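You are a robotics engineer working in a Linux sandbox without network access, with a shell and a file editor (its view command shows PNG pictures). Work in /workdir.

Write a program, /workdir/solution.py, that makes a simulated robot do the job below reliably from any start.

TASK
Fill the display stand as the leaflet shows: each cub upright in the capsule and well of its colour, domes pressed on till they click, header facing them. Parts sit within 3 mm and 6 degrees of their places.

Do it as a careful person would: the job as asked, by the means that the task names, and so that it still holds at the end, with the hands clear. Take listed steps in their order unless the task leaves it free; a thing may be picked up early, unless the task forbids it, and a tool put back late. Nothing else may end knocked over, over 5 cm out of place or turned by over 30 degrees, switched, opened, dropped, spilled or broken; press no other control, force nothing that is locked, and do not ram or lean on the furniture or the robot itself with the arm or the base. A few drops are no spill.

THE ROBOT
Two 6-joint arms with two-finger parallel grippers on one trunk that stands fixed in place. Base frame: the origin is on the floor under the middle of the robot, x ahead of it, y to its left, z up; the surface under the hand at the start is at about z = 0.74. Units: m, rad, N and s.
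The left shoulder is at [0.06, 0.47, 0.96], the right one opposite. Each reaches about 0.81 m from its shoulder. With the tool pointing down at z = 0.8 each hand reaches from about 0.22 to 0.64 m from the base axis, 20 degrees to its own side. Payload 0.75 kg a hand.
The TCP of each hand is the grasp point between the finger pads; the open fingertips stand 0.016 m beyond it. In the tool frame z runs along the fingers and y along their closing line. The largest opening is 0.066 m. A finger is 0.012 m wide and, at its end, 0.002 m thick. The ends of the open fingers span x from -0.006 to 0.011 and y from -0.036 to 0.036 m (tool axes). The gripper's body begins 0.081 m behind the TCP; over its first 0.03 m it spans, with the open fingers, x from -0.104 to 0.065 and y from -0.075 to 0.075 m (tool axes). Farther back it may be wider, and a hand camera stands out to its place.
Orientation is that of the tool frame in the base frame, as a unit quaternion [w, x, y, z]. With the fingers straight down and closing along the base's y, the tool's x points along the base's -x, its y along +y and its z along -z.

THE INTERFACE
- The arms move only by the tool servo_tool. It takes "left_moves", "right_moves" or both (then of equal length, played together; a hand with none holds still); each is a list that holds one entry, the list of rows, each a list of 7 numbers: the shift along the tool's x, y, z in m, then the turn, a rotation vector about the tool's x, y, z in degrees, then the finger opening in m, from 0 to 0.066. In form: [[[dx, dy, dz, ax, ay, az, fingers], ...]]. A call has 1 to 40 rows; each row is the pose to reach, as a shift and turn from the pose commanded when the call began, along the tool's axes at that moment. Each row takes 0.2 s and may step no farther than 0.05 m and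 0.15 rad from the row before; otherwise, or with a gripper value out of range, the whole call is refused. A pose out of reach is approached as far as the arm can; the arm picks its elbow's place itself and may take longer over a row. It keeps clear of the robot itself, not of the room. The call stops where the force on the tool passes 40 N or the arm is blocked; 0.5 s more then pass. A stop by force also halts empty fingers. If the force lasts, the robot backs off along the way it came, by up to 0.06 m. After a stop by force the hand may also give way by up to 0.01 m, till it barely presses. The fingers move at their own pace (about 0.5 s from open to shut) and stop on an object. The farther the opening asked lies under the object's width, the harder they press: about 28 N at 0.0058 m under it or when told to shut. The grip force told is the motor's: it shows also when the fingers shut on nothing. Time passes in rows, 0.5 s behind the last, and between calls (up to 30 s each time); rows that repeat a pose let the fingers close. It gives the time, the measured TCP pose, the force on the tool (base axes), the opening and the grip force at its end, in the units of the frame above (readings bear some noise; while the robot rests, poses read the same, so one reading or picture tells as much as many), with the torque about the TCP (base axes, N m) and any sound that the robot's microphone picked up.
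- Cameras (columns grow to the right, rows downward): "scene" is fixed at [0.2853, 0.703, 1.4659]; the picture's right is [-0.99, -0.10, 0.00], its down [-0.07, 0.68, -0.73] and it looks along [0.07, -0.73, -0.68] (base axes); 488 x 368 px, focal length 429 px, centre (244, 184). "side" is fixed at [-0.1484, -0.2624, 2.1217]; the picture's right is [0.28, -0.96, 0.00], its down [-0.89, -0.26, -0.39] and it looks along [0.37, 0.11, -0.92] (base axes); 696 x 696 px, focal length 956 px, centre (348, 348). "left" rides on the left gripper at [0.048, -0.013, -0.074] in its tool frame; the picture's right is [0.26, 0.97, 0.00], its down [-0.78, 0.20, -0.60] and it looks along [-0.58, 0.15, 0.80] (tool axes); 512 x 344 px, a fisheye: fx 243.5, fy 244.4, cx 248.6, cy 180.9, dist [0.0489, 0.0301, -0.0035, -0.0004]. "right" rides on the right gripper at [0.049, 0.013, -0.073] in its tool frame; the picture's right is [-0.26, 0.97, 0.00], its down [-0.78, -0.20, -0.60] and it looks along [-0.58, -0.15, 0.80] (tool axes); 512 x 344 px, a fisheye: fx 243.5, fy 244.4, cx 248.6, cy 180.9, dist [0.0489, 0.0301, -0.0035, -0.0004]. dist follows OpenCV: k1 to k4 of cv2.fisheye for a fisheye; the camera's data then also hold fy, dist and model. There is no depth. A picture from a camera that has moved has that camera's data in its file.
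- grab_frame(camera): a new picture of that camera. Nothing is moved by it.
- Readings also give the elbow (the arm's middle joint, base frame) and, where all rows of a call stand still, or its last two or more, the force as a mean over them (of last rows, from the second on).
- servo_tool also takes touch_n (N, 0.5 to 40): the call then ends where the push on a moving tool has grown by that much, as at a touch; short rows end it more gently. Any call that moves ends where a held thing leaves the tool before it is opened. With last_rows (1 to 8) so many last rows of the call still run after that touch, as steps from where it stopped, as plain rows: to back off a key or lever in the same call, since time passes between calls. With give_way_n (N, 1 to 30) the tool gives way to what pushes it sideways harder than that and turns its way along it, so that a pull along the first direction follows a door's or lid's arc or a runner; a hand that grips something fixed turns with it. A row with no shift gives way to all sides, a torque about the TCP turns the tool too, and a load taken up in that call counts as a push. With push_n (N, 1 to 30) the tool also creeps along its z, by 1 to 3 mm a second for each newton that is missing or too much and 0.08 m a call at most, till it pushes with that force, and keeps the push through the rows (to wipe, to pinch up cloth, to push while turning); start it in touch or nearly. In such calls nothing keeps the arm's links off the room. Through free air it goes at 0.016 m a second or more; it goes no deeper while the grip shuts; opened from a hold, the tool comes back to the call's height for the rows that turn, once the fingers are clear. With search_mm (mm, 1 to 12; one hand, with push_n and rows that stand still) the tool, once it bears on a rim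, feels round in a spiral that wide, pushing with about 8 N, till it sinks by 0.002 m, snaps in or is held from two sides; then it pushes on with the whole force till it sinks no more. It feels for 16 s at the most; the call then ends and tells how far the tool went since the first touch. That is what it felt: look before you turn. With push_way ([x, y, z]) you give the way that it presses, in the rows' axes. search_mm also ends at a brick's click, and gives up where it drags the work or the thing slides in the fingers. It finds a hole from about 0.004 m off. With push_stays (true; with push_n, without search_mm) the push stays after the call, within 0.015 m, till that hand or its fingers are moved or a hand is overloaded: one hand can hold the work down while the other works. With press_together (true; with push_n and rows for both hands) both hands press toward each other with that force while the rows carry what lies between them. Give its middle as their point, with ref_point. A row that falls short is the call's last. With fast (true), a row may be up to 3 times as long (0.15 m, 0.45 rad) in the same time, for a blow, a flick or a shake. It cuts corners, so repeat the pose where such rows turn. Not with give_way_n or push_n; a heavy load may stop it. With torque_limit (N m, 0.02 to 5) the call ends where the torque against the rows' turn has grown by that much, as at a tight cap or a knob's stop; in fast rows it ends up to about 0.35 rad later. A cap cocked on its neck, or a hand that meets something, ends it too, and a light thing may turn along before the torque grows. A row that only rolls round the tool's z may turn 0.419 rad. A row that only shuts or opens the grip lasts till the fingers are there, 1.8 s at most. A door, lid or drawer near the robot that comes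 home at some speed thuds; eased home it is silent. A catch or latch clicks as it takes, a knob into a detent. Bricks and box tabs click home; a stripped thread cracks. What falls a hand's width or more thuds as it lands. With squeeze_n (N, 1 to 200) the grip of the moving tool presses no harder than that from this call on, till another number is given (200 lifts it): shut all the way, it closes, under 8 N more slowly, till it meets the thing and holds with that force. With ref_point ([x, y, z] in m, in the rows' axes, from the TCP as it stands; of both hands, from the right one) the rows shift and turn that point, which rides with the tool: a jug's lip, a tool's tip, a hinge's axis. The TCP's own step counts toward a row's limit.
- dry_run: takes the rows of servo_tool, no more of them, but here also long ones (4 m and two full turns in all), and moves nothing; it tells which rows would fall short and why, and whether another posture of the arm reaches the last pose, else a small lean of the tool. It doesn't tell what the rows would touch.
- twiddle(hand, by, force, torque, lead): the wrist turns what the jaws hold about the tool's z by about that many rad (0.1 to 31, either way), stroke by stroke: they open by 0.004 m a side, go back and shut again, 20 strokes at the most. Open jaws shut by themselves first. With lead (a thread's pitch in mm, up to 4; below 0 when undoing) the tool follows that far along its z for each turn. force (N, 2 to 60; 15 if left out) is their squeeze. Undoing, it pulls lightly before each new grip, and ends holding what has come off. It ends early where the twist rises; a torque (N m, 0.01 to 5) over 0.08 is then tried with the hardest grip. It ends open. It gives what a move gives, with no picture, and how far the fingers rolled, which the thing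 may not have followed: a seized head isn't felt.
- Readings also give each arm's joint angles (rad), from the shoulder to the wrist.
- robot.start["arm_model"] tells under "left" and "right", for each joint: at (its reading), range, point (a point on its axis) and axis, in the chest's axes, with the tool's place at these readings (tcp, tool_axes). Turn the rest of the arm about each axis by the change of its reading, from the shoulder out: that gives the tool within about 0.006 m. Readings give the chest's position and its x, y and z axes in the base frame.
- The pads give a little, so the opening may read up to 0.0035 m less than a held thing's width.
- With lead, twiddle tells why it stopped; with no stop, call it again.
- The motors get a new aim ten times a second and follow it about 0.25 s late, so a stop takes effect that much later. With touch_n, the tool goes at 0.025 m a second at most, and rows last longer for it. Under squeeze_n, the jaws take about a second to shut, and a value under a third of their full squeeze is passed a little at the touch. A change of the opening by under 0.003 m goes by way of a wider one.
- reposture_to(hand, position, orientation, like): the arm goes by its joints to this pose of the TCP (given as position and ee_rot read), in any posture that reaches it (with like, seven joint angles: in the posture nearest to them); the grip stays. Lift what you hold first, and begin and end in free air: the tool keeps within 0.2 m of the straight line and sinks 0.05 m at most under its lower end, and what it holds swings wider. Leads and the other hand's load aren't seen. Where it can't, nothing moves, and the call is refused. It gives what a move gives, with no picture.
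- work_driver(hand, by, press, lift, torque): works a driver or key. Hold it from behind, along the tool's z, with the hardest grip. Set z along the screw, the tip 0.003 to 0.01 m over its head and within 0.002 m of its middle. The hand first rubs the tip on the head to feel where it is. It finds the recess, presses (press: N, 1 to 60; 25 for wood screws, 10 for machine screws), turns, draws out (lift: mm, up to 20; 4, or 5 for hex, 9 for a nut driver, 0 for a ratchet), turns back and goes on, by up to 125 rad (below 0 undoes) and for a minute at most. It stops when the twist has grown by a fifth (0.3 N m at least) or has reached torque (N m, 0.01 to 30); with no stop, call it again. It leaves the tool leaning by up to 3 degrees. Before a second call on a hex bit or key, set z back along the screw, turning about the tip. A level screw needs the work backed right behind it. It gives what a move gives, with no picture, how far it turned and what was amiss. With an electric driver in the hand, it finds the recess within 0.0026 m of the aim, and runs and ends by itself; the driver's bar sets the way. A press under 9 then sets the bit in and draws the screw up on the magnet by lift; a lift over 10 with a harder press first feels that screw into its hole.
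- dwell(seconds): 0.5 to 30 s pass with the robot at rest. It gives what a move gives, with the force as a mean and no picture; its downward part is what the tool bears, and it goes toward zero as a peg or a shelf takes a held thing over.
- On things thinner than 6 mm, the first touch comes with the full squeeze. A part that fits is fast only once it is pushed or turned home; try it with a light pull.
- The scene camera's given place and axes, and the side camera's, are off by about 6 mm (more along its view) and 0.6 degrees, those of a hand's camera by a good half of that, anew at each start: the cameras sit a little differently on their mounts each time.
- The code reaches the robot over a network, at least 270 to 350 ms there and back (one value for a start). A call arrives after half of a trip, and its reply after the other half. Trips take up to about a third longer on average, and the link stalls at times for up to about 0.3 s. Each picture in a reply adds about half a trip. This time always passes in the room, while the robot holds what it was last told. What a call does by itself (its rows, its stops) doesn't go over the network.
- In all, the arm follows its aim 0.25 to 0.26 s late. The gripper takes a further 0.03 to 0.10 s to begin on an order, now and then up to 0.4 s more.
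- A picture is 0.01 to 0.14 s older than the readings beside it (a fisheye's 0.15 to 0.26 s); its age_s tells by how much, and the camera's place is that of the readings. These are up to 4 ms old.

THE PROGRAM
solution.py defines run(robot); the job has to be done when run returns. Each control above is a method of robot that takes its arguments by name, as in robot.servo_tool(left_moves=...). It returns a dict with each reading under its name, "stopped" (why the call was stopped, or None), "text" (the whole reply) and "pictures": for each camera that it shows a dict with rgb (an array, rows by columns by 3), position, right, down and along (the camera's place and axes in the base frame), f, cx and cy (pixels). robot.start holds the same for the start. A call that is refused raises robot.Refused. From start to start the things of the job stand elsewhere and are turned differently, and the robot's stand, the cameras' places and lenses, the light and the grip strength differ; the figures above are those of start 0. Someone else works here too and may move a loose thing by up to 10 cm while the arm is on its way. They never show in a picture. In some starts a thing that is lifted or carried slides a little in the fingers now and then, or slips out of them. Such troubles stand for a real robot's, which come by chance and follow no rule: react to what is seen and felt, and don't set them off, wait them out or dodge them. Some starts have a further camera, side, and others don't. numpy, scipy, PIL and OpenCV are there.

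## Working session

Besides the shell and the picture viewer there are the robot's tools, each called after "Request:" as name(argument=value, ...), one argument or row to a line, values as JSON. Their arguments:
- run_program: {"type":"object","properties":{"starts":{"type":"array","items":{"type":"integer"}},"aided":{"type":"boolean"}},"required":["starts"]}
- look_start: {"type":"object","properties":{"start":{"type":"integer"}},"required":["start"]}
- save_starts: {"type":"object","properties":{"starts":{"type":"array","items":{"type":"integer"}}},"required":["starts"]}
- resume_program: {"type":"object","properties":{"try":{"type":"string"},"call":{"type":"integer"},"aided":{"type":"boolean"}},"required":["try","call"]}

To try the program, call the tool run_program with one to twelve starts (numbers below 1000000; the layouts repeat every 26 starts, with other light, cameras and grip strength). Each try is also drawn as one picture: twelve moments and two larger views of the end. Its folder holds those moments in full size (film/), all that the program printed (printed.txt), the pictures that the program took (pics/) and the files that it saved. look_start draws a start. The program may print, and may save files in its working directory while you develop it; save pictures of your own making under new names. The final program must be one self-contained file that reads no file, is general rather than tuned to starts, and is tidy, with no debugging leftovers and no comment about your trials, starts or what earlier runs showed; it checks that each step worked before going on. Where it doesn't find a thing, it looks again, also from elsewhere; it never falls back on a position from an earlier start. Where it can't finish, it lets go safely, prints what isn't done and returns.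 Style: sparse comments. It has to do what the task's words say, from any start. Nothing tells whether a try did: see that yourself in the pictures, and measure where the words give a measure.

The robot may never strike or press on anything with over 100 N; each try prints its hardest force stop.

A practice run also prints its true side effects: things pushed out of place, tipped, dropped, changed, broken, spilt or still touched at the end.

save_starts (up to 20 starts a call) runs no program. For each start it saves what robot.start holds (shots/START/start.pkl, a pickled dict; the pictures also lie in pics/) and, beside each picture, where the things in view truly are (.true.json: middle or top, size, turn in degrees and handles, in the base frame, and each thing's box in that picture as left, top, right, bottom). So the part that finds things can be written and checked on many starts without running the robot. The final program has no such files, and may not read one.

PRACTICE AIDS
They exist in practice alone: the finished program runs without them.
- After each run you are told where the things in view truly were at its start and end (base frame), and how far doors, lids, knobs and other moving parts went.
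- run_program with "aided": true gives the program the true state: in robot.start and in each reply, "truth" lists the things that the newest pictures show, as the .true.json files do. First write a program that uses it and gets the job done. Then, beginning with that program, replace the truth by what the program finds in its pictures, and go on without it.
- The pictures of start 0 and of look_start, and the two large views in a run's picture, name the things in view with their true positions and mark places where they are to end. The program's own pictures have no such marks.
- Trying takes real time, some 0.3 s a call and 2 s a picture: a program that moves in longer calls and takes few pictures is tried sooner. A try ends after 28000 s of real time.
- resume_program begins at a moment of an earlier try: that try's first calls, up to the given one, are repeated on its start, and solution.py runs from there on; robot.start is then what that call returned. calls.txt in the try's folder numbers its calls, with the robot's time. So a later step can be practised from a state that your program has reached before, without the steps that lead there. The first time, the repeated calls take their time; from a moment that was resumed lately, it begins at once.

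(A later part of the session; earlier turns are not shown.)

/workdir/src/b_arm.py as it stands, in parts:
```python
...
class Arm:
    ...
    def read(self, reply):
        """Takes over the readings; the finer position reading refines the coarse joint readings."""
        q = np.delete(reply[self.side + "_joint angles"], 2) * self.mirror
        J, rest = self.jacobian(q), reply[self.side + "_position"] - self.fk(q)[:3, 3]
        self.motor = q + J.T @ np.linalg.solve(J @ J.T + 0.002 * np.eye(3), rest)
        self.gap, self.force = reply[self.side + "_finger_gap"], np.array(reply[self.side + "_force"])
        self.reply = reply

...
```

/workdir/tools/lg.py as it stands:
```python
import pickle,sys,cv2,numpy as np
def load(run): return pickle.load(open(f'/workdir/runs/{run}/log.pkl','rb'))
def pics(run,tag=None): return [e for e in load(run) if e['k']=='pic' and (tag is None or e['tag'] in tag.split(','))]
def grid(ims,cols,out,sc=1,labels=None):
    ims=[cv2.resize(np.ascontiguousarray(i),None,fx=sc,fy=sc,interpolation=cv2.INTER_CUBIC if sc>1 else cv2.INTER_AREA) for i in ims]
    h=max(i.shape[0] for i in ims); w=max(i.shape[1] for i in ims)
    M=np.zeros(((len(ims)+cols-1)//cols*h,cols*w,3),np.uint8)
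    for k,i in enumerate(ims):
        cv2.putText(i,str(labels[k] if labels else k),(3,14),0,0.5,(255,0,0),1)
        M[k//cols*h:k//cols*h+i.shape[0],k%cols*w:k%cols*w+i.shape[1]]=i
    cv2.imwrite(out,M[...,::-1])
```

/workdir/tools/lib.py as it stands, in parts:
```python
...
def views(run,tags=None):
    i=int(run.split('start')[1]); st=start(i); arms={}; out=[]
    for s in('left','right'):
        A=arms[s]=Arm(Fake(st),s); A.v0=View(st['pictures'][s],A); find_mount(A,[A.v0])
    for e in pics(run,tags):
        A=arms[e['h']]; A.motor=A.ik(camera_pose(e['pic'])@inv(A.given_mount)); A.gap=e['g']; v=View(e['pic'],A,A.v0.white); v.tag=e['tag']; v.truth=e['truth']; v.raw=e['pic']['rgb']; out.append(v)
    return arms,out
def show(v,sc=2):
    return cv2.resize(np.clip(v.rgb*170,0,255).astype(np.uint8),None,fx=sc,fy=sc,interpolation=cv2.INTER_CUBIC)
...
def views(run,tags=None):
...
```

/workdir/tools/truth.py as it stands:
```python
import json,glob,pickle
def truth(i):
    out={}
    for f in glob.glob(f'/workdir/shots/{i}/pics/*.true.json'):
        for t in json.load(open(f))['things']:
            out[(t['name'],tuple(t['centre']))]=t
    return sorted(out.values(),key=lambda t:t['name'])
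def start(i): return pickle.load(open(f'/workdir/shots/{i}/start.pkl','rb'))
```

```bash
cd /workdir; cat src/c_view.py src/d_fit.py src/e_shapes.py
```

```text
# ---------------------------------------------------------------- pictures

def camera_pose(picture):
    u, _, v = np.linalg.svd(np.c_[picture["right"], picture["down"], picture["along"]])
    return pose(picture["position"], u @ v)


def sample(image, uv, how=cv2.INTER_LINEAR):
    points = np.asarray(uv, np.float32).reshape(-1, 2)
    padded = np.zeros((-(-len(points) // 1024) * 1024 or 1024, 2), np.float32)
    padded[:len(points)] = points
    out = cv2.remap(image, padded.reshape(-1, 1024, 2), None, how, borderMode=cv2.BORDER_REPLICATE)
    return out.reshape((-1,) + image.shape[2:])[:len(points)].reshape(uv.shape[:-1] + image.shape[2:])


class Lens:
    def __init__(self, picture):
        self.size = np.array(picture["rgb"].shape[1::-1])
        self.focal = np.array([picture["f"], picture.get("fy", picture["f"])])
        self.centre = np.array([picture["cx"], picture["cy"]])
        self.fisheye = picture.get("model") == "fisheye"
        if self.fisheye:
            self.angles = np.linspace(0, 1.6, 1601)
            self.radii = self.angles * np.polyval(np.r_[picture["dist"][::-1], 1], self.angles ** 2)

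    def project(self, points):
        if not self.fisheye:
            return self.centre + self.focal * points[..., :2] / np.maximum(points[..., 2:], 1e-6)
        off = np.hypot(points[..., 0], points[..., 1]) + 1e-12
        radius = np.interp(np.arctan2(off, points[..., 2]), self.angles, self.radii)
        return self.centre + self.focal * points[..., :2] * (radius / off)[..., None]

    def rays(self, uv):
        xy = (np.asarray(uv, float) - self.centre) / self.focal
        radius = norm(xy, axis=-1, keepdims=True) + 1e-12
        angle = np.interp(radius, self.radii, self.angles) if self.fisheye else np.arctan(radius)
        return np.concatenate([np.sin(angle) * xy / radius, np.cos(angle)], -1)

    def inside(self, uv):
        within = ((uv > 1) & (uv < self.size - 2)).all(-1)
        return within & (norm(uv - self.centre, axis=-1) < 1.12 * self.focal[0])


HUES = {"pink": 336, "blue": 214, "yellow": 47, "green": 145, "purple": 283}
COLOURS = ("pink", "blue", "yellow")
CHROMA = np.array([[1, 0], [-0.5, 0.866], [-0.5, -0.866]], np.float32)
# Two convex pieces of a finger: x, distance outside the opening, z.
FINGER = 0.001 * np.array([
    [(-1.5, 0, 16.4), (8.3, 0, 16.4), (8.3, 2.3, 16.4), (-1.5, 2.3, 16.4),
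     (-27, 6, -56), (23, 6, -56), (23, 33, -56), (-27, 33, -56)],
    [(19, 5, -36), (19, 24, -36), (29, 5, -47), (29, 26, -47), (31, 6, -54), (31, 28, -54),
     (-27, 6, -70), (24, 40, -70)]])


def finger_points(points, gap, side):
    return (np.asarray(points) + (0, gap / 2, 0)) * (1, side, 1)


class View:
    """One picture, white-balanced on the grey table, with the place it was taken from."""

    def __init__(self, picture, arm=None, white=None):
        self.lens, self.arm, self.given, self.cache = Lens(picture), arm, camera_pose(picture), {}
        if arm:
            self.gap, self.motor = arm.gap, arm.ik(self.given @ inv(arm.given_mount))
            if self.motor is None or np.abs(self.motor - arm.motor).max() > 0.01:
                self.motor = arm.motor
        self.white = self.table_colour(picture["rgb"]) if white is None else white
        self.rgb = picture["rgb"].astype(np.float32) / self.white.astype(np.float32)

    @property
    def pose(self):
        return self.arm.fk(self.motor + self.arm.offset) @ self.arm.mount if self.arm else self.given

    def project(self, points):
        return self.lens.project(apply(inv(self.pose), points))

    def on_level(self, uv, z):
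        camera = self.pose
        rays = self.lens.rays(uv) @ camera[:3, :3].T
        return camera[:3, 3] + rays * ((z - camera[2, 3]) / np.minimum(rays[..., 2], -1e-3))[..., None]

    def table_colour(self, rgb):
        x, y = np.meshgrid(np.arange(0.22, 0.7, 0.01), np.arange(-0.5, 0.55, 0.01))
        uv = self.project(np.stack([x, y, 0 * x + TABLE], -1).reshape(-1, 3))
        pixels = sample(rgb.astype(np.float32), uv[self.clear(uv)]) + 1
        pixels = pixels[pixels.sum(1) > np.percentile(pixels.sum(1), 35)]
        return np.median(pixels / pixels.mean(1, keepdims=True), 0) * np.percentile(pixels.mean(1), 35)

    def clear(self, uv):
        """Which picture points are neither outside nor behind the fingers."""
        if self.arm and "fingers" not in self.cache:
            mask = np.zeros(self.lens.size[::-1], np.uint8)
            s = np.linspace(0, 1, 7)[:, None, None, None]
            for piece, side in itertools.product(FINGER, (-1, 1)):
                corners = apply(inv(self.arm.mount), finger_points(piece, self.gap, side))
                chords = self.lens.project(s * corners + (1 - s) * corners[:, None]).round().astype(np.int32)
                for i, j, k in itertools.combinations(range(len(piece)), 3):
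                    cv2.fillPoly(mask, [np.r_[chords[:, i, j], chords[:, j, k], chords[:, k, i]]], 255)
            self.cache["fingers"] = cv2.dilate(mask, np.ones((5, 5), np.uint8))
        inside = self.lens.inside(uv)
        return inside & (sample(self.cache["fingers"], uv) < 128) if self.arm else inside

    def image(self, name, blur=0):
        """How much each pixel shows of a colour, of light or of darkness."""
        if (name, blur) not in self.cache:
            light = self.rgb.mean(-1)
            if blur:
                image = cv2.GaussianBlur(self.image(name), (0, 0), blur)
            elif name in HUES:
                chroma = self.rgb @ (CHROMA @ rz(HUES[name] * DEG)[:2, :2]).astype(np.float32)
                image = np.maximum(chroma[..., 0] - np.abs(chroma[..., 1]), 0) / (light + 0.25)
            else:
                image = light if name == "light" else -light
            self.cache[name, blur] = image
        return self.cache[name, blur]


# ---------------------------------------------------------------- fitting shapes to edges

class Edge:
    """Model points where an image falls outwards, has a thin ridge, or steps either way."""

    def __init__(self, image, points, along, outward, kind="fall"):
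        self.image, self.points, self.kind = image, np.asarray(points, float), kind
        self.along, self.outward = (np.broadcast_to(v, self.points.shape) for v in (along, outward))

    def only(self, keep):
        return Edge(self.image, self.points[keep], self.along[keep], self.outward[keep], self.kind)

    def seen(self, lens, C):
        uv, ahead, out = (lens.project(apply(C, self.points + 1e-4 * d)) for d in (0, self.along, self.outward))
        normal = unit((ahead - uv)[:, ::-1] * (1, -1))
        return uv, normal * np.where(((out - uv) * normal).sum(1) < 0, -1, 1)[:, None]


def joined(edges):
    groups = {}
    for edge in edges:
        groups.setdefault((edge.image, edge.kind), []).append((edge.points, edge.along, edge.outward))
    return [Edge(image, *map(np.concatenate, zip(*parts)), kind) for (image, kind), parts in groups.items()]


def straight(image, a, b, outward, count, margin=0.08, kind="fall"):
    a, b = np.asarray(a, float), np.asarray(b, float)
    return Edge(image, a + np.linspace(margin, 1 - margin, count)[:, None] * (b - a), unit(b - a), outward, kind)


def around(count):
    a = np.linspace(0, 2 * np.pi, count, endpoint=False)
    return np.c_[np.cos(a), np.sin(a), 0 * a]


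def circle(image, centre, radius, count, kind="fall"):
    out = around(count)
    return Edge(image, centre + radius * out, np.cross(UP, out), out, kind)


def lathe(profile, count=72):
    return np.concatenate([r * around(count) + z * UP for r, z in profile])


def outline(image, cloud, eye, count):
    """The silhouette of a convex cloud of points."""
    view = unit(cloud.mean(0) - eye)
    side = unit(np.cross(view, np.eye(3)[np.abs(view).argmin()]))
    out = around(count) @ np.array([side, np.cross(view, side), view])
    rays = cloud - eye
    points = cloud[((rays @ out.T) / (rays @ view)[:, None]).argmax(0)]
    along = np.cross(view, out)
    return Edge(image, points, along, unit(np.cross(along, points - eye)))


def box_outline(image, boxes, eye, spacing):
    """The silhouette of boxes, each given by two corners."""
    edges = []
    for box, along, (i, j) in itertools.product(boxes, range(3), np.ndindex(2, 2)):
        u, v = (along + 1) % 3, (along + 2) % 3
        out = np.zeros(3)
        out[[u, v]] = 2 * i - 1, 2 * j - 1
        ends = box.copy()
        ends[:, u], ends[:, v] = box[i, u], box[j, v]
        if ((eye - ends[0]) * out > 0).sum() == 1:
            count = int(norm(ends[1] - ends[0]) / spacing) + 1
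            edges.append(straight(image, *ends, out, count, 0.5 / count))
    edge = joined(edges)[0]
    reach = (boxes[:, :, None] - eye) / (edge.points + 0.0003 * edge.outward - eye + 1e-12)
    return edge.only(~(reach.min(1).max(-1) < reach.max(1).min(-1)).any(0))


def lumps_outline(names, centres, radii, eye):
    """The silhouettes of each colour in a cluster of ellipsoids."""
    edges, origins = [], (eye - centres) / radii
    for name, centre, radius, e in zip(names, centres, radii, origins):
        side = unit(np.cross(e, np.eye(3)[np.abs(e).argmin()]))
        ring = around(int(8 + 2600 * radius.max())) @ np.array([side, np.cross(unit(e), side), e])
        ring = e / (e @ e) + np.sqrt(max(1 - 1 / (e @ e), 0)) * ring
        points, out = centre + radius * ring, unit(ring / radius)
        rays = (points + 0.0003 * out - eye)[:, None] / radii
        nearest = -(rays * origins).sum(-1) / (rays * rays).sum(-1)
        covered = (norm(origins + nearest[..., None] * rays, axis=-1) < 1) & ((nearest < 1) | (names == name))
        if name:
            edges.append(Edge(name, points, np.cross(out, points - eye), out).only(~covered.any(1)))
    return joined(edges)


def response(view, edge, uv, normal, width):
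    image = view.image(edge.image, 0.6 * width)
    inner, outer = (sample(image, uv + s * width * normal) for s in (-1.5, 1.5))
    if edge.kind == "ridge":
        return 2 * sample(image, uv) - inner - outer
    return inner - outer if edge.kind == "fall" else np.abs(inner - outer)


def trace(view, edges, C, reach, masked=True):
    """Finds the edges within reach pixels. Returns model points, found places, normals and how many were in view."""
    steps = np.arange(-reach - 2, reach + 2.01, 0.5)
    found, in_view = [], 0
    for edge in edges:
        uv, normal = edge.seen(view.lens, C)
        line = uv[:, None] + normal[:, None] * steps[:, None]
        profile = sample(view.image(edge.image), line, cv2.INTER_CUBIC)
        order = 2 if edge.kind == "ridge" else 1
        gain = -5 * ndimage.gaussian_filter1d(profile, 1.0 + order, axis=1, order=order, mode="nearest")
        gain = np.abs(gain) if edge.kind == "step" else gain
        k = (gain * np.exp(-0.5 * (steps / reach) ** 2))[:, 4:-4].argmax(1) + 4
        a, b, c = (gain[np.arange(len(k)), k + d] for d in (-1, 0, 1))
        shift = steps[k] + 0.25 * np.clip((c - a) / np.maximum(2 * b - a - c, 1e-6), -2, 2)
        place = uv + normal * shift[:, None]
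        clear = view.clear(uv) & view.clear(place) if masked else view.lens.inside(uv)
        good = clear & (b > 0.025) & (b > 0.93 * np.maximum(a, c))
        found.append((edge.points[good], place[good], normal[good]))
        in_view += clear.sum()
    return (*map(np.concatenate, zip(*found)), in_view)


def misses(lens, C, traced):
    points, place, normal = traced[:3]
    return ((lens.project(apply(C, points)) - place) * normal).sum(1)


def softened(miss, scale):
    """Residuals whose squares sum to a Cauchy loss, so that stray edges count little."""
    return np.sign(miss) * scale * np.sqrt(np.log1p((miss / scale) ** 2))


def solve(residuals, count, rounds=12):
    return least_squares(residuals, np.zeros(count), x_scale=0.01, method="lm",
                         max_nfev=rounds * (count + 1), xtol=1e-4, ftol=1e-4).x


def finger_edges(gap):
    corners = 0.001 * np.array([(-1.46, 0, 16.45), (8.27, 0, 16.35), (-21.42, 5.44, -40),
                                (8.27, 2.31, 16.35), (15.73, 17.52, -20)])
    edges = []
    for side in (-1, 1):
        a, b, c, d, e = finger_points(corners, gap, side)
        edges += [straight("dark", a, a + 0.76 * (c - a), (-1, 0, 0), 16), straight("dark", a, b, UP, 7, 0.25),
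                  straight("dark", d, d + 0.9 * (e - d), (0, side, 0), 14, 0.11)]
    return joined(edges)


def find_mount(arm, views):
    """Sets where the hand camera truly sits, from the fingertips in its pictures."""
    lens, C = views[0].lens, inv(arm.given_mount)
    shifts = 0.001 * np.array(list(itertools.product(range(-8, 9), range(-8, 9), range(-16, 17))))
    score = 0
    for edge in finger_edges(views[0].gap):
        uv = lens.project(apply(C, edge.points) - shifts[:, None])
        score += np.clip(response(views[0], edge, uv, edge.seen(lens, C)[1], 1.5), -0.3, 0.3).sum(1)
    x = np.r_[shifts[score.argmax()], 0, 0, 0]
    for reach in (4, 3, 2):
        traced = [trace(view, finger_edges(view.gap), inv(twist(x)) @ C, reach, False) for view in views]
        x = x + solve(lambda d: np.concatenate([softened(misses(lens, inv(twist(x + d)) @ C, t), reach / 5)
                                                for t in traced] + [(x + d) / 0.02]), 6)
    arm.mount = arm.given_mount @ twist(x)


def search(views, shape, T, span, step, turns=(0,)):
    """The level shift and turn of a pose at which the shape's edges answer best."""
    ticks = np.arange(-span, span + step / 2, step)
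    shifts = np.stack(np.meshgrid(ticks, ticks, [0.0]), -1).reshape(-1, 3)
    best = (-np.inf, T)
    for angle in turns:
        turned, score = pose(T[:3, 3], rz(angle) @ T[:3, :3]), np.zeros(len(shifts))
        for view in views:
            to_camera = inv(view.pose)
            C = to_camera @ turned
            width = float(np.clip(np.round(1.6 * step * view.lens.focal[0] / norm(C[:3, 3])) / 2, 1, 4))
            for edge in shape(inv(C)[:3, 3]):
                uv = view.lens.project(apply(C, edge.points) + (shifts @ to_camera[:3, :3].T)[:, None])
                gain = np.clip(response(view, edge, uv, edge.seen(view.lens, C)[1], width), -0.15, 0.15)
                score += (gain * view.clear(uv)).sum(1)
        if score.max() > best[0]:
            best = (score.max(), shifted(turned, shifts[score.argmax()]))
    return best[1]


def fit(views, shape, T, spread, reaches=(4, 3, 2), anchor=None):
    """Refines a pose on the edges. spread is how far it is expected to lie from anchor, in base axes.
    Returns the pose, the share of the edges in view that fit, and the traced edges."""
    anchor, cameras = T if anchor is None else anchor, [inv(view.pose) for view in views]

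    def moved(x):
        return pose(T[:3, 3] + x[:3], turn(x[3:]) @ T[:3, :3])

    def residuals(x):
        now = moved(x)
        away = np.r_[now[:3, 3] - anchor[:3, 3], turn_vector(now[:3, :3] @ anchor[:3, :3].T)]
        return np.concatenate([softened(misses(view.lens, C @ now, t), reach / 4)
                               for view, C, t in zip(views, cameras, traced)] + [0.7 * away / spread])

    for reach in reaches:
        traced = [trace(view, shape(inv(C @ T)[:3, 3]), C @ T, reach) for view, C in zip(views, cameras)]
        T = moved(solve(residuals, 6))
    hits = sum((np.abs(misses(view.lens, C @ T, t)) < 1).sum() for view, C, t in zip(views, cameras, traced))
    return T, hits / max(sum(t[3] for t in traced), 20), traced


# ---------------------------------------------------------------- the parts
# Each part's frame lies under its middle, with z up and the display's front towards -y.

PITCH = 0.068
INSERT = np.array([0.102, 0.027, 0.014])
STAND = 0.001 * np.array([[(-110, -44.4, 0), (110, 44.4, 8)], [(-107.7, -43.8, 8), (107.7, 21.2, 13)],
                          [(-106.7, 29, 8), (-90, 43, 38)], [(90, 29, 8), (106.7, 43, 38)]])
CUP = lathe(0.001 * np.array([(13, 0), (19, 5), (23, 12), (24.5, 16), (24.3, 17.5), (22, 22), (21, 23)]))
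DOME = lathe([(0.025, 0)] + [(0.025 * np.cos(a), 0.005 + 0.025 * np.sin(a)) for a in np.linspace(0, np.pi / 2, 16)])
CARD = np.array([0.1, 0.0015, 0.11])
HEAD = np.array([0, 0, 0.0229])
FLOWER = np.array([0, 0, 0.0344])
# Head, snout, ears, arms and feet, then the body, then the flower: centre and radii.
CUB = 0.001 * np.array(
    [(0, 0, 22.9, 12.1, 10, 10.7), (0, -9.7, 20, 3.8, 1.8, 2.6)]
    + [(s * x, *rest) for s in (-1, 1) for x, *rest in
       ((10.1, 0, 28.7, 2.5, 1.9, 3), (8, -0.8, 9.1, 2.1, 2.2, 2.5), (4.5, -5.3, 2.3, 2.5, 2.6, 2.1))]
    + [(0, 0, 6, 6.3, 5.8, 7), (0, 0, 34.4, 4, 4, 2.2)]
    + [(-3.4 * y, 3.4 * x, 34.4, 2.9, 2.9, 2.2) for x, y, _ in around(5)])


def well(colour):
    return np.array([(COLOURS.index(colour) - 1) * PITCH, 0, 0])


def stand_edges(eye):
    return [box_outline("green", STAND, eye, 0.004)]


def insert_edges(eye):
    x, y, z = INSERT
    edges = []
    for colour in COLOURS:
        edges += [circle(colour, well(colour) + z * UP, 0.0244, 40, "ridge"),
                  circle(colour, well(colour) + 0.006 * UP, 0.0127, 20)]
    for s in (-1, 1):
        edges += [straight("light", (-x, s * y, z), (x, s * y, z), (0, s, 0), 30, 0.03),
                  straight("light", (s * x, -y, z), (s * x, y, z), (s, 0, 0), 10)]
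    return joined(edges)


def cup_edges(colour, eye):
    return [outline(colour, CUP, eye, 60)]


def cub_edges(colour, eye):
    return lumps_outline(np.array([colour] * 8 + [""] + ["purple"] * 6), CUB[:, :3], CUB[:, 3:], eye)
```

```bash
cd /workdir; cat tools/lib.py exp/log_stub.py exp/e8.py; cat tools/fine.py
```

```text
import glob,sys,pickle
sys.path.insert(0,'/workdir/tools')
for _f in sorted(glob.glob('/workdir/src/*.py')): exec(compile(open(_f).read(),_f,'exec'))
from lg import load,pics,grid
from truth import truth,start
np.set_printoptions(precision=3,suppress=True,linewidth=200)
class Fake:
    def __init__(s,st): s.start=st
def tT(t,z=None): return flat(t['centre'][0],t['centre'][1],np.radians(t['yaw']),t['foot_top_z'][0] if z is None else z)
def views(run,tags=None):
    i=int(run.split('start')[1]); st=start(i); arms={}; out=[]
    for s in('left','right'):
        A=arms[s]=Arm(Fake(st),s); A.v0=View(st['pictures'][s],A); find_mount(A,[A.v0])
    for e in pics(run,tags):
        A=arms[e['h']]; A.motor=A.ik(camera_pose(e['pic'])@inv(A.given_mount)); A.gap=e['g']; v=View(e['pic'],A,A.v0.white); v.tag=e['tag']; v.truth=e['truth']; v.raw=e['pic']['rgb']; out.append(v)
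    return arms,out
def show(v,sc=2):
    return cv2.resize(np.clip(v.rgb*170,0,255).astype(np.uint8),None,fx=sc,fy=sc,interpolation=cv2.INTER_CUBIC)
def dots(im,uv,sc=2,col=(255,0,0),r=1):
    for u in np.reshape(uv,(-1,2)):
        if np.abs(u).max()<5000: cv2.circle(im,tuple(np.round((u+.5)*sc-.5).astype(int).tolist()),r,col,-1)
def tr(i,name): return [t for t in truth(i) if t['name']==name][0]
def calib_truth(run,arms,V,name='well insert',shape=None,sel=None):
    shape=shape or insert_edges
    i=int(run.split('start')[1]); T0=tT(tr(i,name)); S=[]
    for v in V:
        if sel and v.tag not in sel: continue
        if not v.clear(v.project(apply(T0,np.array([[-.07,0,0],[0,0,0],[.07,0,0]])))).sum()>=2: continue
        T=search([v],shape,T0,0.03,0.002,np.radians([-4,0,4])); T,q,t=fit([v],shape,T,[.05,.05,.02,.1,.1,.2],(6,4,3,2))
        if q>0.6 and len(t[0][0])>120: S.append((v,t[0]))
    for A in arms.values():
        mine=[s for s in S if s[0].arm is A]
        if not mine: continue
        def f(x,sc):
            A.offset=x[:6]; return np.concatenate([softened(misses(v.lens,inv(v.pose)@T0@flat(*x[6:],0),t),sc)/np.sqrt(len(t[0])/10) for v,t in mine]+[x[:6]/.04,x[6:]/[.0003,.0003,.005]])
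        x=np.zeros(9)
        for sc in(30,1): x=x+solve(lambda d:f(x+d,sc),9,30)
        f(x,1); print(run,A.side,len(mine),np.degrees(x[:6]),x[6:]*1000,np.round([np.median(abs(misses(v.lens,inv(v.pose)@T0@flat(*x[6:],0),t))) for v,t in mine],1))
def ortho(v,T,xr,yr,res,ax=(0,1),c=0):
    a,b=np.meshgrid(np.arange(xr[0],xr[1],res),np.arange(yr[1],yr[0],-res)); P=np.full(a.shape+(3,),float(c)); P[...,ax[0]]=a; P[...,ax[1]]=b
    return sample(v.rgb,v.project(apply(T,P)),cv2.INTER_CUBIC)
def views(run,tags=None):
    L=load(run); i=int(run.split('start')[1]); st=L[0]['start'] if L[0]['k']=='start' else start(i); arms={}; out=[]
    for s in('left','right'):
        A=arms[s]=Arm(Fake(st),s); A.v0=View(st['pictures'][s],A); find_mount(A,[A.v0])
    for e in L:
        if e['k']!='pic' or (tags and e['tag'] not in tags.split(',')): continue
        if e.get('cam') in('scene','side'): v=View(e['pic'])
        else:
            A=arms[e['h']]; A.motor=A.ik(camera_pose(e['pic'])@inv(A.given_mount)); A.gap=e['g']; v=View(e['pic'],A,A.v0.white)
        v.tag=e['tag']; v.truth=e['truth']; v.raw=e['pic']['rgb']; out.append(v)
    return arms,out
SURV=['012_start0','012_start24']+['014_start%d'%i for i in(2,11,31,21,22,16)]


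import pickle
LOG=[]
def save(): pickle.dump(LOG,open('log.pkl','wb'))
def snap(A,tag='',cam=None):
    o=A.robot.grab_frame(camera=cam or A.side)
    LOG.append(dict(k='pic',h=A.side,cam=cam or A.side,q=A.motor,tag=tag,pic=o['pictures'][cam or A.side],g=A.gap,truth=o.get('truth')))
def run(robot):
    LOG.append(dict(k='start',start=robot.start))
    try: main(robot)
    finally: save()
SURVEY=[(0.26,0.50,1.03,0,0),(0.40,0.48,1.05,10,5),(0.54,0.40,1.07,-20,20),(0.46,0.30,1.04,-95,10),(0.44,0.10,1.07,-15,20),(0.36,0.12,1.04,-130,0),(0.24,0.08,1.0,0,0),(0.28,0.22,1.0,-60,20),(0.30,0.10,1.02,45,0)]
def go(A,T): return A.follow(A.sweep([A.polar(A.tcp),A.polar(T)]))
def park(A): go(A,pose((0.26,0.52*A.sign,1.03),pointing(0.)))
def main(robot):
    arms=[Arm(robot,'left'),Arm(robot,'right')]
    for A in arms: park(A)
    snap(A,'park','scene')
    if 'side' in robot.start['pictures']: snap(A,'park','side')
    for A in arms:
        for x,y,z,h,l in SURVEY:
            if not go(A,pose((x,y*A.sign,z),pointing(h*A.sign*DEG,l*DEG))): print('stop',A.reply['text'][:200])
            snap(A,'survey')
        park(A)
    A=arms[0]
    if abs(robot.start['left_position'][0]-X0)<1e-4:
      for y in (0.0,0.1,0.2,0.3,0.4):
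        for h in (0,-60,-120,-180,60):
          res=[]
          for x in (0.28,0.25,0.22,0.19):
            T=pose((x,y,0.765),pointing(h*DEG))
            rows=[untwist(inv(A.command)@P) for P in (pose((0.33,y+.05,0.93),pointing(h*DEG*.6)),pose((x+.05,y,0.88),pointing(h*DEG)),shifted(T,0.08*UP),T)]
            o=robot.dry_run(left_moves=[[[*r[:3].tolist(),*np.degrees(r[3:]).tolist(),0.066] for r in rows]])
            LOG.append(dict(k='dry',x=x,y=y,h=h,o=o,slack=A.slack(T)))
X0=0.2856
exec(open('/workdir/tools/lib.py').read())
E=[e for r in sys.argv[2:] for e in load(r) if e['k']=='fine']; n=int(sys.argv[1])
D=np.array([np.r_[e['d']*1000,np.degrees(e['r'])] for e in E]).reshape(-1,n,6)
for k in range(n): print(E[k]['tag'],'mean',D[:,k].mean(0).round(1),'sd',D[:,k].std(0).round(1),'max',abs(D[:,k]).max(0).round(1))
for i,d in enumerate(D[:14]): print(E[i*n]['p'],d[1:-1,0].round(1),d[1:-1,2].round(1))
```

View /workdir/start0/pics/000_side.png

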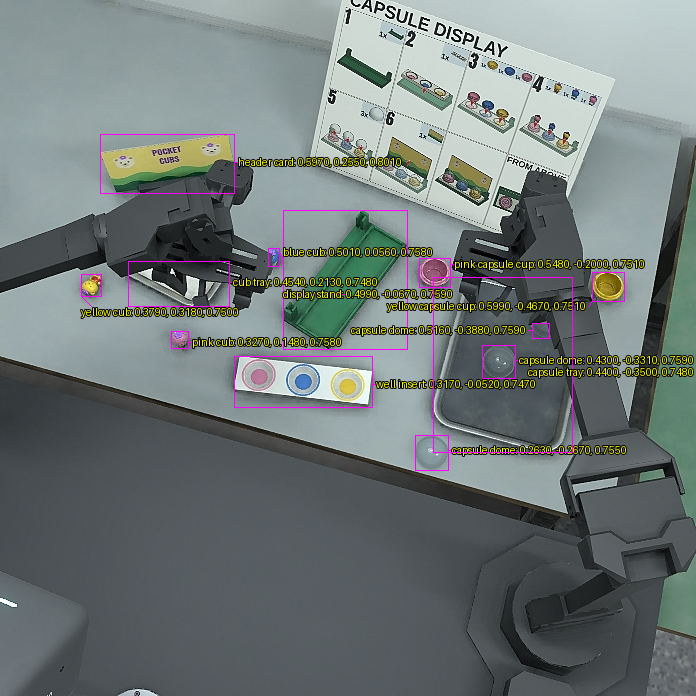

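```bash
cd /workdir; cat tools/lg.py tools/truth.py; ls runs runs/014_start2; export OMP_NUM_THREADS=1; python -c "
exec(open('/workdir/tools/lib.py').read())
for t in truth(2): print(t)
"
```

```text
import pickle,sys,cv2,numpy as np
def load(run): return pickle.load(open(f'/workdir/runs/{run}/log.pkl','rb'))
def pics(run,tag=None): return [e for e in load(run) if e['k']=='pic' and (tag is None or e['tag'] in tag.split(','))]
def grid(ims,cols,out,sc=1,labels=None):
    ims=[cv2.resize(np.ascontiguousarray(i),None,fx=sc,fy=sc,interpolation=cv2.INTER_CUBIC if sc>1 else cv2.INTER_AREA) for i in ims]
    h=max(i.shape[0] for i in ims); w=max(i.shape[1] for i in ims)
    M=np.zeros(((len(ims)+cols-1)//cols*h,cols*w,3),np.uint8)
    for k,i in enumerate(ims):
        cv2.putText(i,str(labels[k] if labels else k),(3,14),0,0.5,(255,0,0),1)
        M[k//cols*h:k//cols*h+i.shape[0],k%cols*w:k%cols*w+i.shape[1]]=i
    cv2.imwrite(out,M[...,::-1])
import json,glob,pickle
def truth(i):
    out={}
    for f in glob.glob(f'/workdir/shots/{i}/pics/*.true.json'):
        for t in json.load(open(f))['things']:
            out[(t['name'],tuple(t['centre']))]=t
    return sorted(out.values(),key=lambda t:t['name'])
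def start(i): return pickle.load(open(f'/workdir/shots/{i}/start.pkl','rb'))
runs:
003_start5
004_start9
005_start2
005_start24
005_start9
006_start18
007_start25
008_start20
009_start20
010_start20
011_start0
011_start24
012_start0
012_start24
013_start24
014_start11
014_start16
014_start2
014_start21
014_start22
014_start31

runs/014_start2:
calls.txt
film
film.png
log.pkl
pics
printed.txt
solution.py
{'name': 'blue capsule cup', 'centre': [0.438, -0.354, 0.755], 'size': [0.049, 0.049, 0.023], 'yaw': 103.0, 'tilt': 0, 'foot_top_z': [0.744, 0.767], 'box': [18, 85, 44, 115]}
{'name': 'blue cub', 'centre': [0.419, 0.203, 0.762], 'size': [0.026, 0.021, 0.036], 'yaw': -82.0, 'tilt': 0, 'foot_top_z': [0.744, 0.78], 'box': [298, 146, 311, 162]}
{'name': 'capsule dome', 'centre': [0.282, -0.236, 0.755], 'size': [0.05, 0.05, 0.03], 'yaw': -129.0, 'tilt': 0, 'foot_top_z': [0.74, 0.77], 'box': [63, 3, 103, 42]}
{'name': 'capsule dome', 'centre': [0.409, -0.265, 0.759], 'size': [0.05, 0.05, 0.03], 'yaw': 113.0, 'tilt': 0, 'foot_top_z': [0.744, 0.774], 'box': [52, 75, 82, 107]}
{'name': 'capsule dome', 'centre': [0.527, -0.354, 0.759], 'size': [0.05, 0.05, 0.03], 'yaw': -91.0, 'tilt': 0, 'foot_top_z': [0.744, 0.774]}
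{'name': 'capsule tray', 'centre': [0.452, -0.315, 0.748], 'size': [0.2, 0.27, 0.016], 'yaw': -91.0, 'tilt': 0, 'foot_top_z': [0.74, 0.756], 'box': [-9, 11, 107, 142]}
{'name': 'cub tray', 'centre': [0.401, 0.22, 0.748], 'size': [0.19, 0.11, 0.016], 'yaw': -87.0, 'tilt': 0, 'foot_top_z': [0.74, 0.756], 'box': [264, 111, 363, 172]}
{'name': 'display stand', 'centre': [0.506, -0.041, 0.759], 'size': [0.22, 0.089, 0.038], 'yaw': -80.0, 'tilt': 0, 'foot_top_z': [0.74, 0.778], 'box': [158, 137, 228, 189]}
{'name': 'header card', 'centre': [0.57, 0.261, 0.801], 'size': [0.2, 0.003, 0.11], 'yaw': -79.0, 'tilt': 2, 'foot_top_z': [0.746, 0.856], 'box': [257, 208, 328, 251]}
{'name': 'leaflet', 'centre': [0.74, -0.115, 0.873], 'size': [0.42, 0.193, 0.265], 'yaw': -101.0, 'tilt': 0, 'foot_top_z': [0.74, 1.005], 'box': [58, 193, 228, 356]}
{'name': 'pink capsule cup', 'centre': [0.34, -0.464, 0.751], 'size': [0.049, 0.049, 0.023], 'yaw': 71.0, 'tilt': 0, 'foot_top_z': [0.74, 0.763], 'box': [-28, 26, 4, 65]}
{'name': 'pink cub', 'centre': [0.326, 0.082, 0.758], 'size': [0.026, 0.021, 0.036], 'yaw': 153.0, 'tilt': 0, 'foot_top_z': [0.74, 0.776], 'box': [251, 81, 265, 95]}
{'name': 'well insert', 'centre': [0.351, -0.062, 0.747], 'size': [0.204, 0.054, 0.014], 'yaw': -116.0, 'tilt': 0, 'foot_top_z': [0.74, 0.754], 'box': [108, 22, 230, 132]}
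{'name': 'yellow capsule cup', 'centre': [0.278, -0.337, 0.751], 'size': [0.049, 0.049, 0.023], 'yaw': -167.0, 'tilt': 0, 'foot_top_z': [0.74, 0.763], 'box': [15, -5, 53, 37]}
{'name': 'yellow cub', 'centre': [0.305, 0.198, 0.758], 'size': [0.026, 0.021, 0.036], 'yaw': -46.0, 'tilt': 0, 'foot_top_z': [0.74, 0.776], 'box': [319, 90, 336, 106]}
```

```bash
cd /workdir; export OMP_NUM_THREADS=1; cat exp/e3.py | head -50; python -c "
exec(open('/workdir/tools/lib.py').read())
arms,V=views('006_start18')
print([(k,v.tag) for k,v in enumerate(V)])
grid([show(v,1) for v in V],5,'v/a.png',0.6)
"
```

```text
def run(robot):
    try: main(robot)
    finally: save()
def main(robot):
    rng=np.random.default_rng(0)
    T={t['name']:t for t in robot.start['truth']}
    L=Arm(robot,'left'); R=Arm(robot,'right')
    park={'left':pose([0.3,0.45,1.0],pointing(0)),'right':pose([0.3,-0.45,1.0],pointing(0))}
    def go(A,G):
        o=A.move(G)
        if o['stopped']: print(o['stopped'])
    def look(A,c,h,views,tag):
        az=A.bearing(c)
        for dy,lean,hh in views:
            Rr=pointing(az+dy*DEG,lean*DEG); p=np.array([c[0],c[1],h+hh]); p[:2]-=Rr[:2,2]*hh*0.8
            G=pose(p,Rr)
            if A.slack(A.ik(G))<0: print('skip',tag,dy,lean); continue
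            if norm(A.tcp[:2,3]-p[:2])>0.05:
                try:
                    go(A,shifted(A.tcp,[0,0,0.89-A.tcp[2,3]])); go(A,shifted(G,[0,0,0.89-p[2]]))
                except Trouble: print('trouble',tag); continue
            go(A,G); snap(A,tag)
    go(R,park['right'])
    s=T['display stand']; c=np.array(s['centre']); Rs=rz(s['yaw']*DEG)
    ci=np.array(T['well insert']['centre'])
    look(L,ci,0.754,[(0,0,0.04),(60,0,0.04),(0,25,0.06),(50,0,0.15),(120,0,0.1),(-40,0,0.1),(50,-15,0.08),(40,15,0.1)],'insert')
    for n in range(8):
        G=pose(ci+[0,0,0.08]+rng.uniform(-1,1,3)*(0.02 if n<4 else 0.003),pointing(0)); E=[]
        for k in range(4):
            L.move(G); x=untwist(inv(G)@L.tcp); E.append('%.1f/%.2f'%(norm(x[:3])*1e3,norm(x[3:])/DEG))
        print(E)
    look(L,c,0.76,[(0,0,0.1),(60,0,0.1),(0,20,0.1),(0,10,0.04),(-50,0,0.04),(100,0,0.04),(50,10,0.02),(-100,0,0.04)],'stand')
    look(L,c+Rs@[-0.1,-0.035,0],0.755,[(0,0,0.025),(50,0,0.025),(-45,0,0.025),(-45,20,0.025),(45,20,0.025)],'corner')
    look(L,c+Rs@[-0.1,0.035,0],0.778,[(0,0,0.025),(50,0,0.025),(-45,0,0.025),(135,0,0.025),(-120,0,0.025),(-45,-20,0.025),(50,-20,0.025)],'post')
    for n in ('blue cub','yellow cub','pink cub'):
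        look(L,np.array(T[n]['centre']),0.776,[(0,0,0.02),(90,0,0.02),(-90,0,0.02),(0,-25,0.02),(50,30,0.012),(-50,30,0.012),(100,30,0.012),(-100,30,0.012)],n)
    look(L,np.array(T['header card']['centre']),0.856,[(0,0,0.05),(0,25,0.05),(80,0,0.05),(-80,0,0.05)],'card')
    go(L,pose([0.33,0.1,0.97],pointing(0)))
    for hd in(0,90,-90):
        go(L,pose([0.33,0.1,0.97],pointing(hd*DEG)))
        go(R,pose([0.33,-0.15,0.99],pointing(90*DEG,40*DEG))); snap(R,'hand'); LOG[-1]['other']=L.tcp
    go(L,park['left'])
    for p,lean in (([0.50,-0.15,0.95],40),([0.53,-0.22,0.88],40),([0.55,0.0,0.9],50)):
        G=pose(p,pointing(25*DEG,lean*DEG))
        if R.slack(R.ik(G))>0: go(R,G); snap(R,'leaflet')
[(0, 'insert'), (1, 'insert'), (2, 'insert'), (3, 'stand'), (4, 'stand'), (5, 'post'), (6, 'post'), (7, 'post'), (8, 'post'), (9, 'post'), (10, 'post'), (11, 'blue cub'), (12, 'blue cub'), (13, 'blue cub'), (14, 'blue cub'), (15, 'blue cub'), (16, 'yellow cub'), (17, 'yellow cub'), (18, 'yellow cub'), (19, 'yellow cub'), (20, 'yellow cub'), (21, 'card'), (22, 'card'), (23, 'card'), (24, 'card'), (25, 'cup'), (26, 'cup'), (27, 'cup'), (28, 'cup'), (29, 'dome'), (30, 'dome'), (31, 'dome'), (32, 'dome'), (33, 'dome'), (34, 'dome'), (35, 'dome')]
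```

View /workdir/v/a.png

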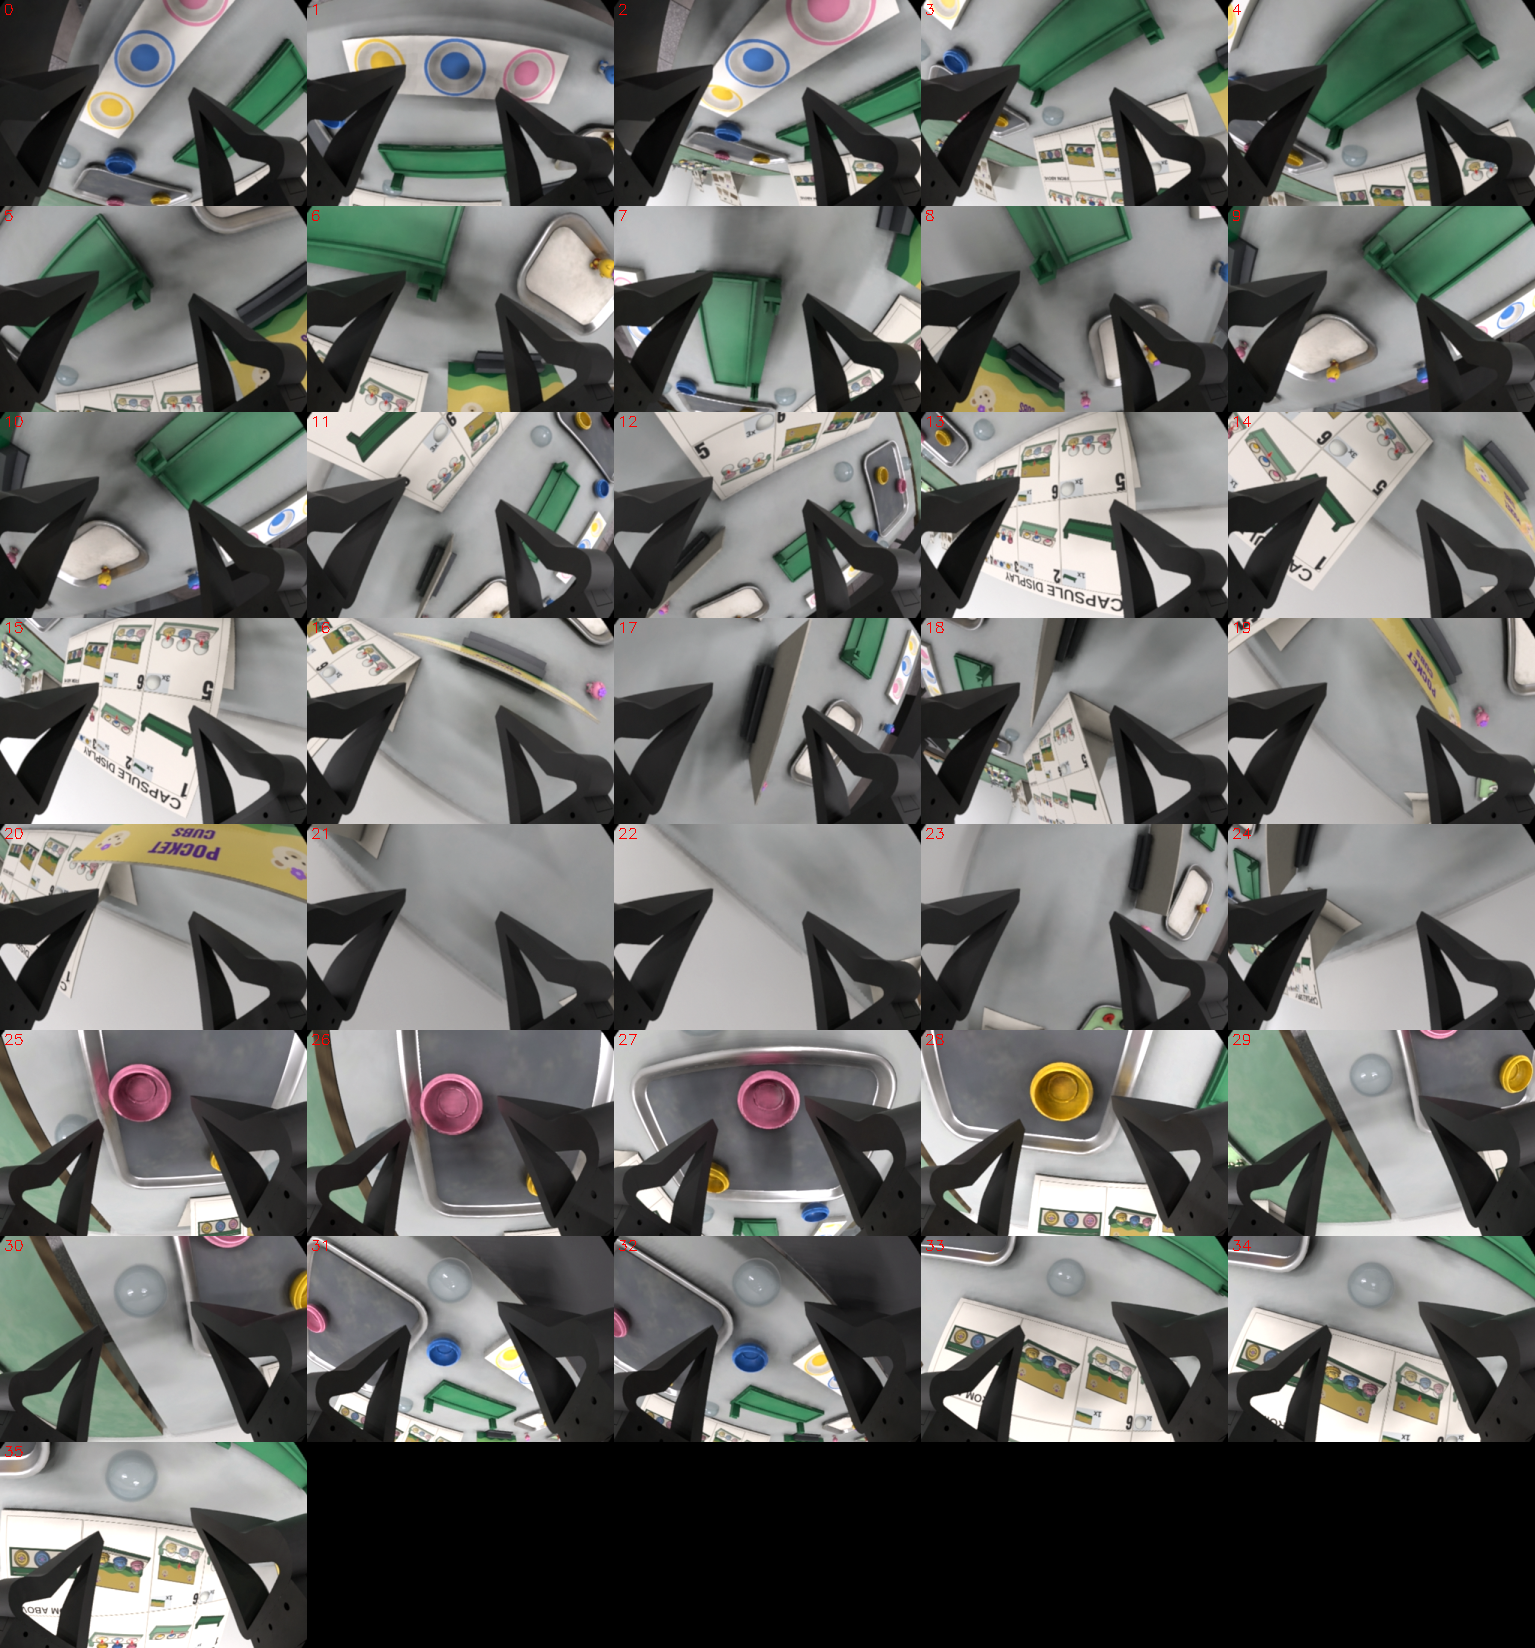

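```bash
cd /workdir; export OMP_NUM_THREADS=1; cat exp/e5.py; python -c "
exec(open('/workdir/tools/lib.py').read())
L=[e for e in load('008_start20') if e['k']=='pic']
print([(k,e['tag'],e.get('cam'),list(e.keys())) for k,e in enumerate(L)][:3], len(L))
grid([e['pic']['rgb'] for e in L[:9]],3,'v/a.png',1)
"
```

```text
def run(robot):
    try: main(robot)
    finally: save()
def main(robot):
    L=Arm(robot,'left'); R=Arm(robot,'right')
    R.move(pose([0.3,-0.45,1.0],pointing(0)))
    L.move(pose([0.34,0.1,0.88],pointing(0)))
    base=L.command.copy()
    def rec(tag,c):
        LOG.append(dict(k='st',tag=tag,c=c,q=L.motor.copy(),p=L.reply['left_position'],pc=L.fk(c)[:3,3],f=L.force,t=L.reply['time'],b=base))
    for tag,j,w,st in (('plain4',4,0,0.1),('wig4',4,2,0.1),('wig1',1,2,0.2),('plain1',1,0,0.1)):
        for d in np.arange(1,17)*st:
            c=base+d*DEG*np.eye(6)[j]; L.send([c+np.eye(6)[5]*w*DEG,c,c]); rec(tag,c)
        base=c
[(0, 'hand', None, ['k', 'h', 'q', 'tag', 'pic', 'g', 'truth', 'other']), (1, 'hand', None, ['k', 'h', 'q', 'tag', 'pic', 'g', 'truth', 'other']), (2, 'hand', None, ['k', 'h', 'q', 'tag', 'pic', 'g', 'truth', 'other'])] 6
```

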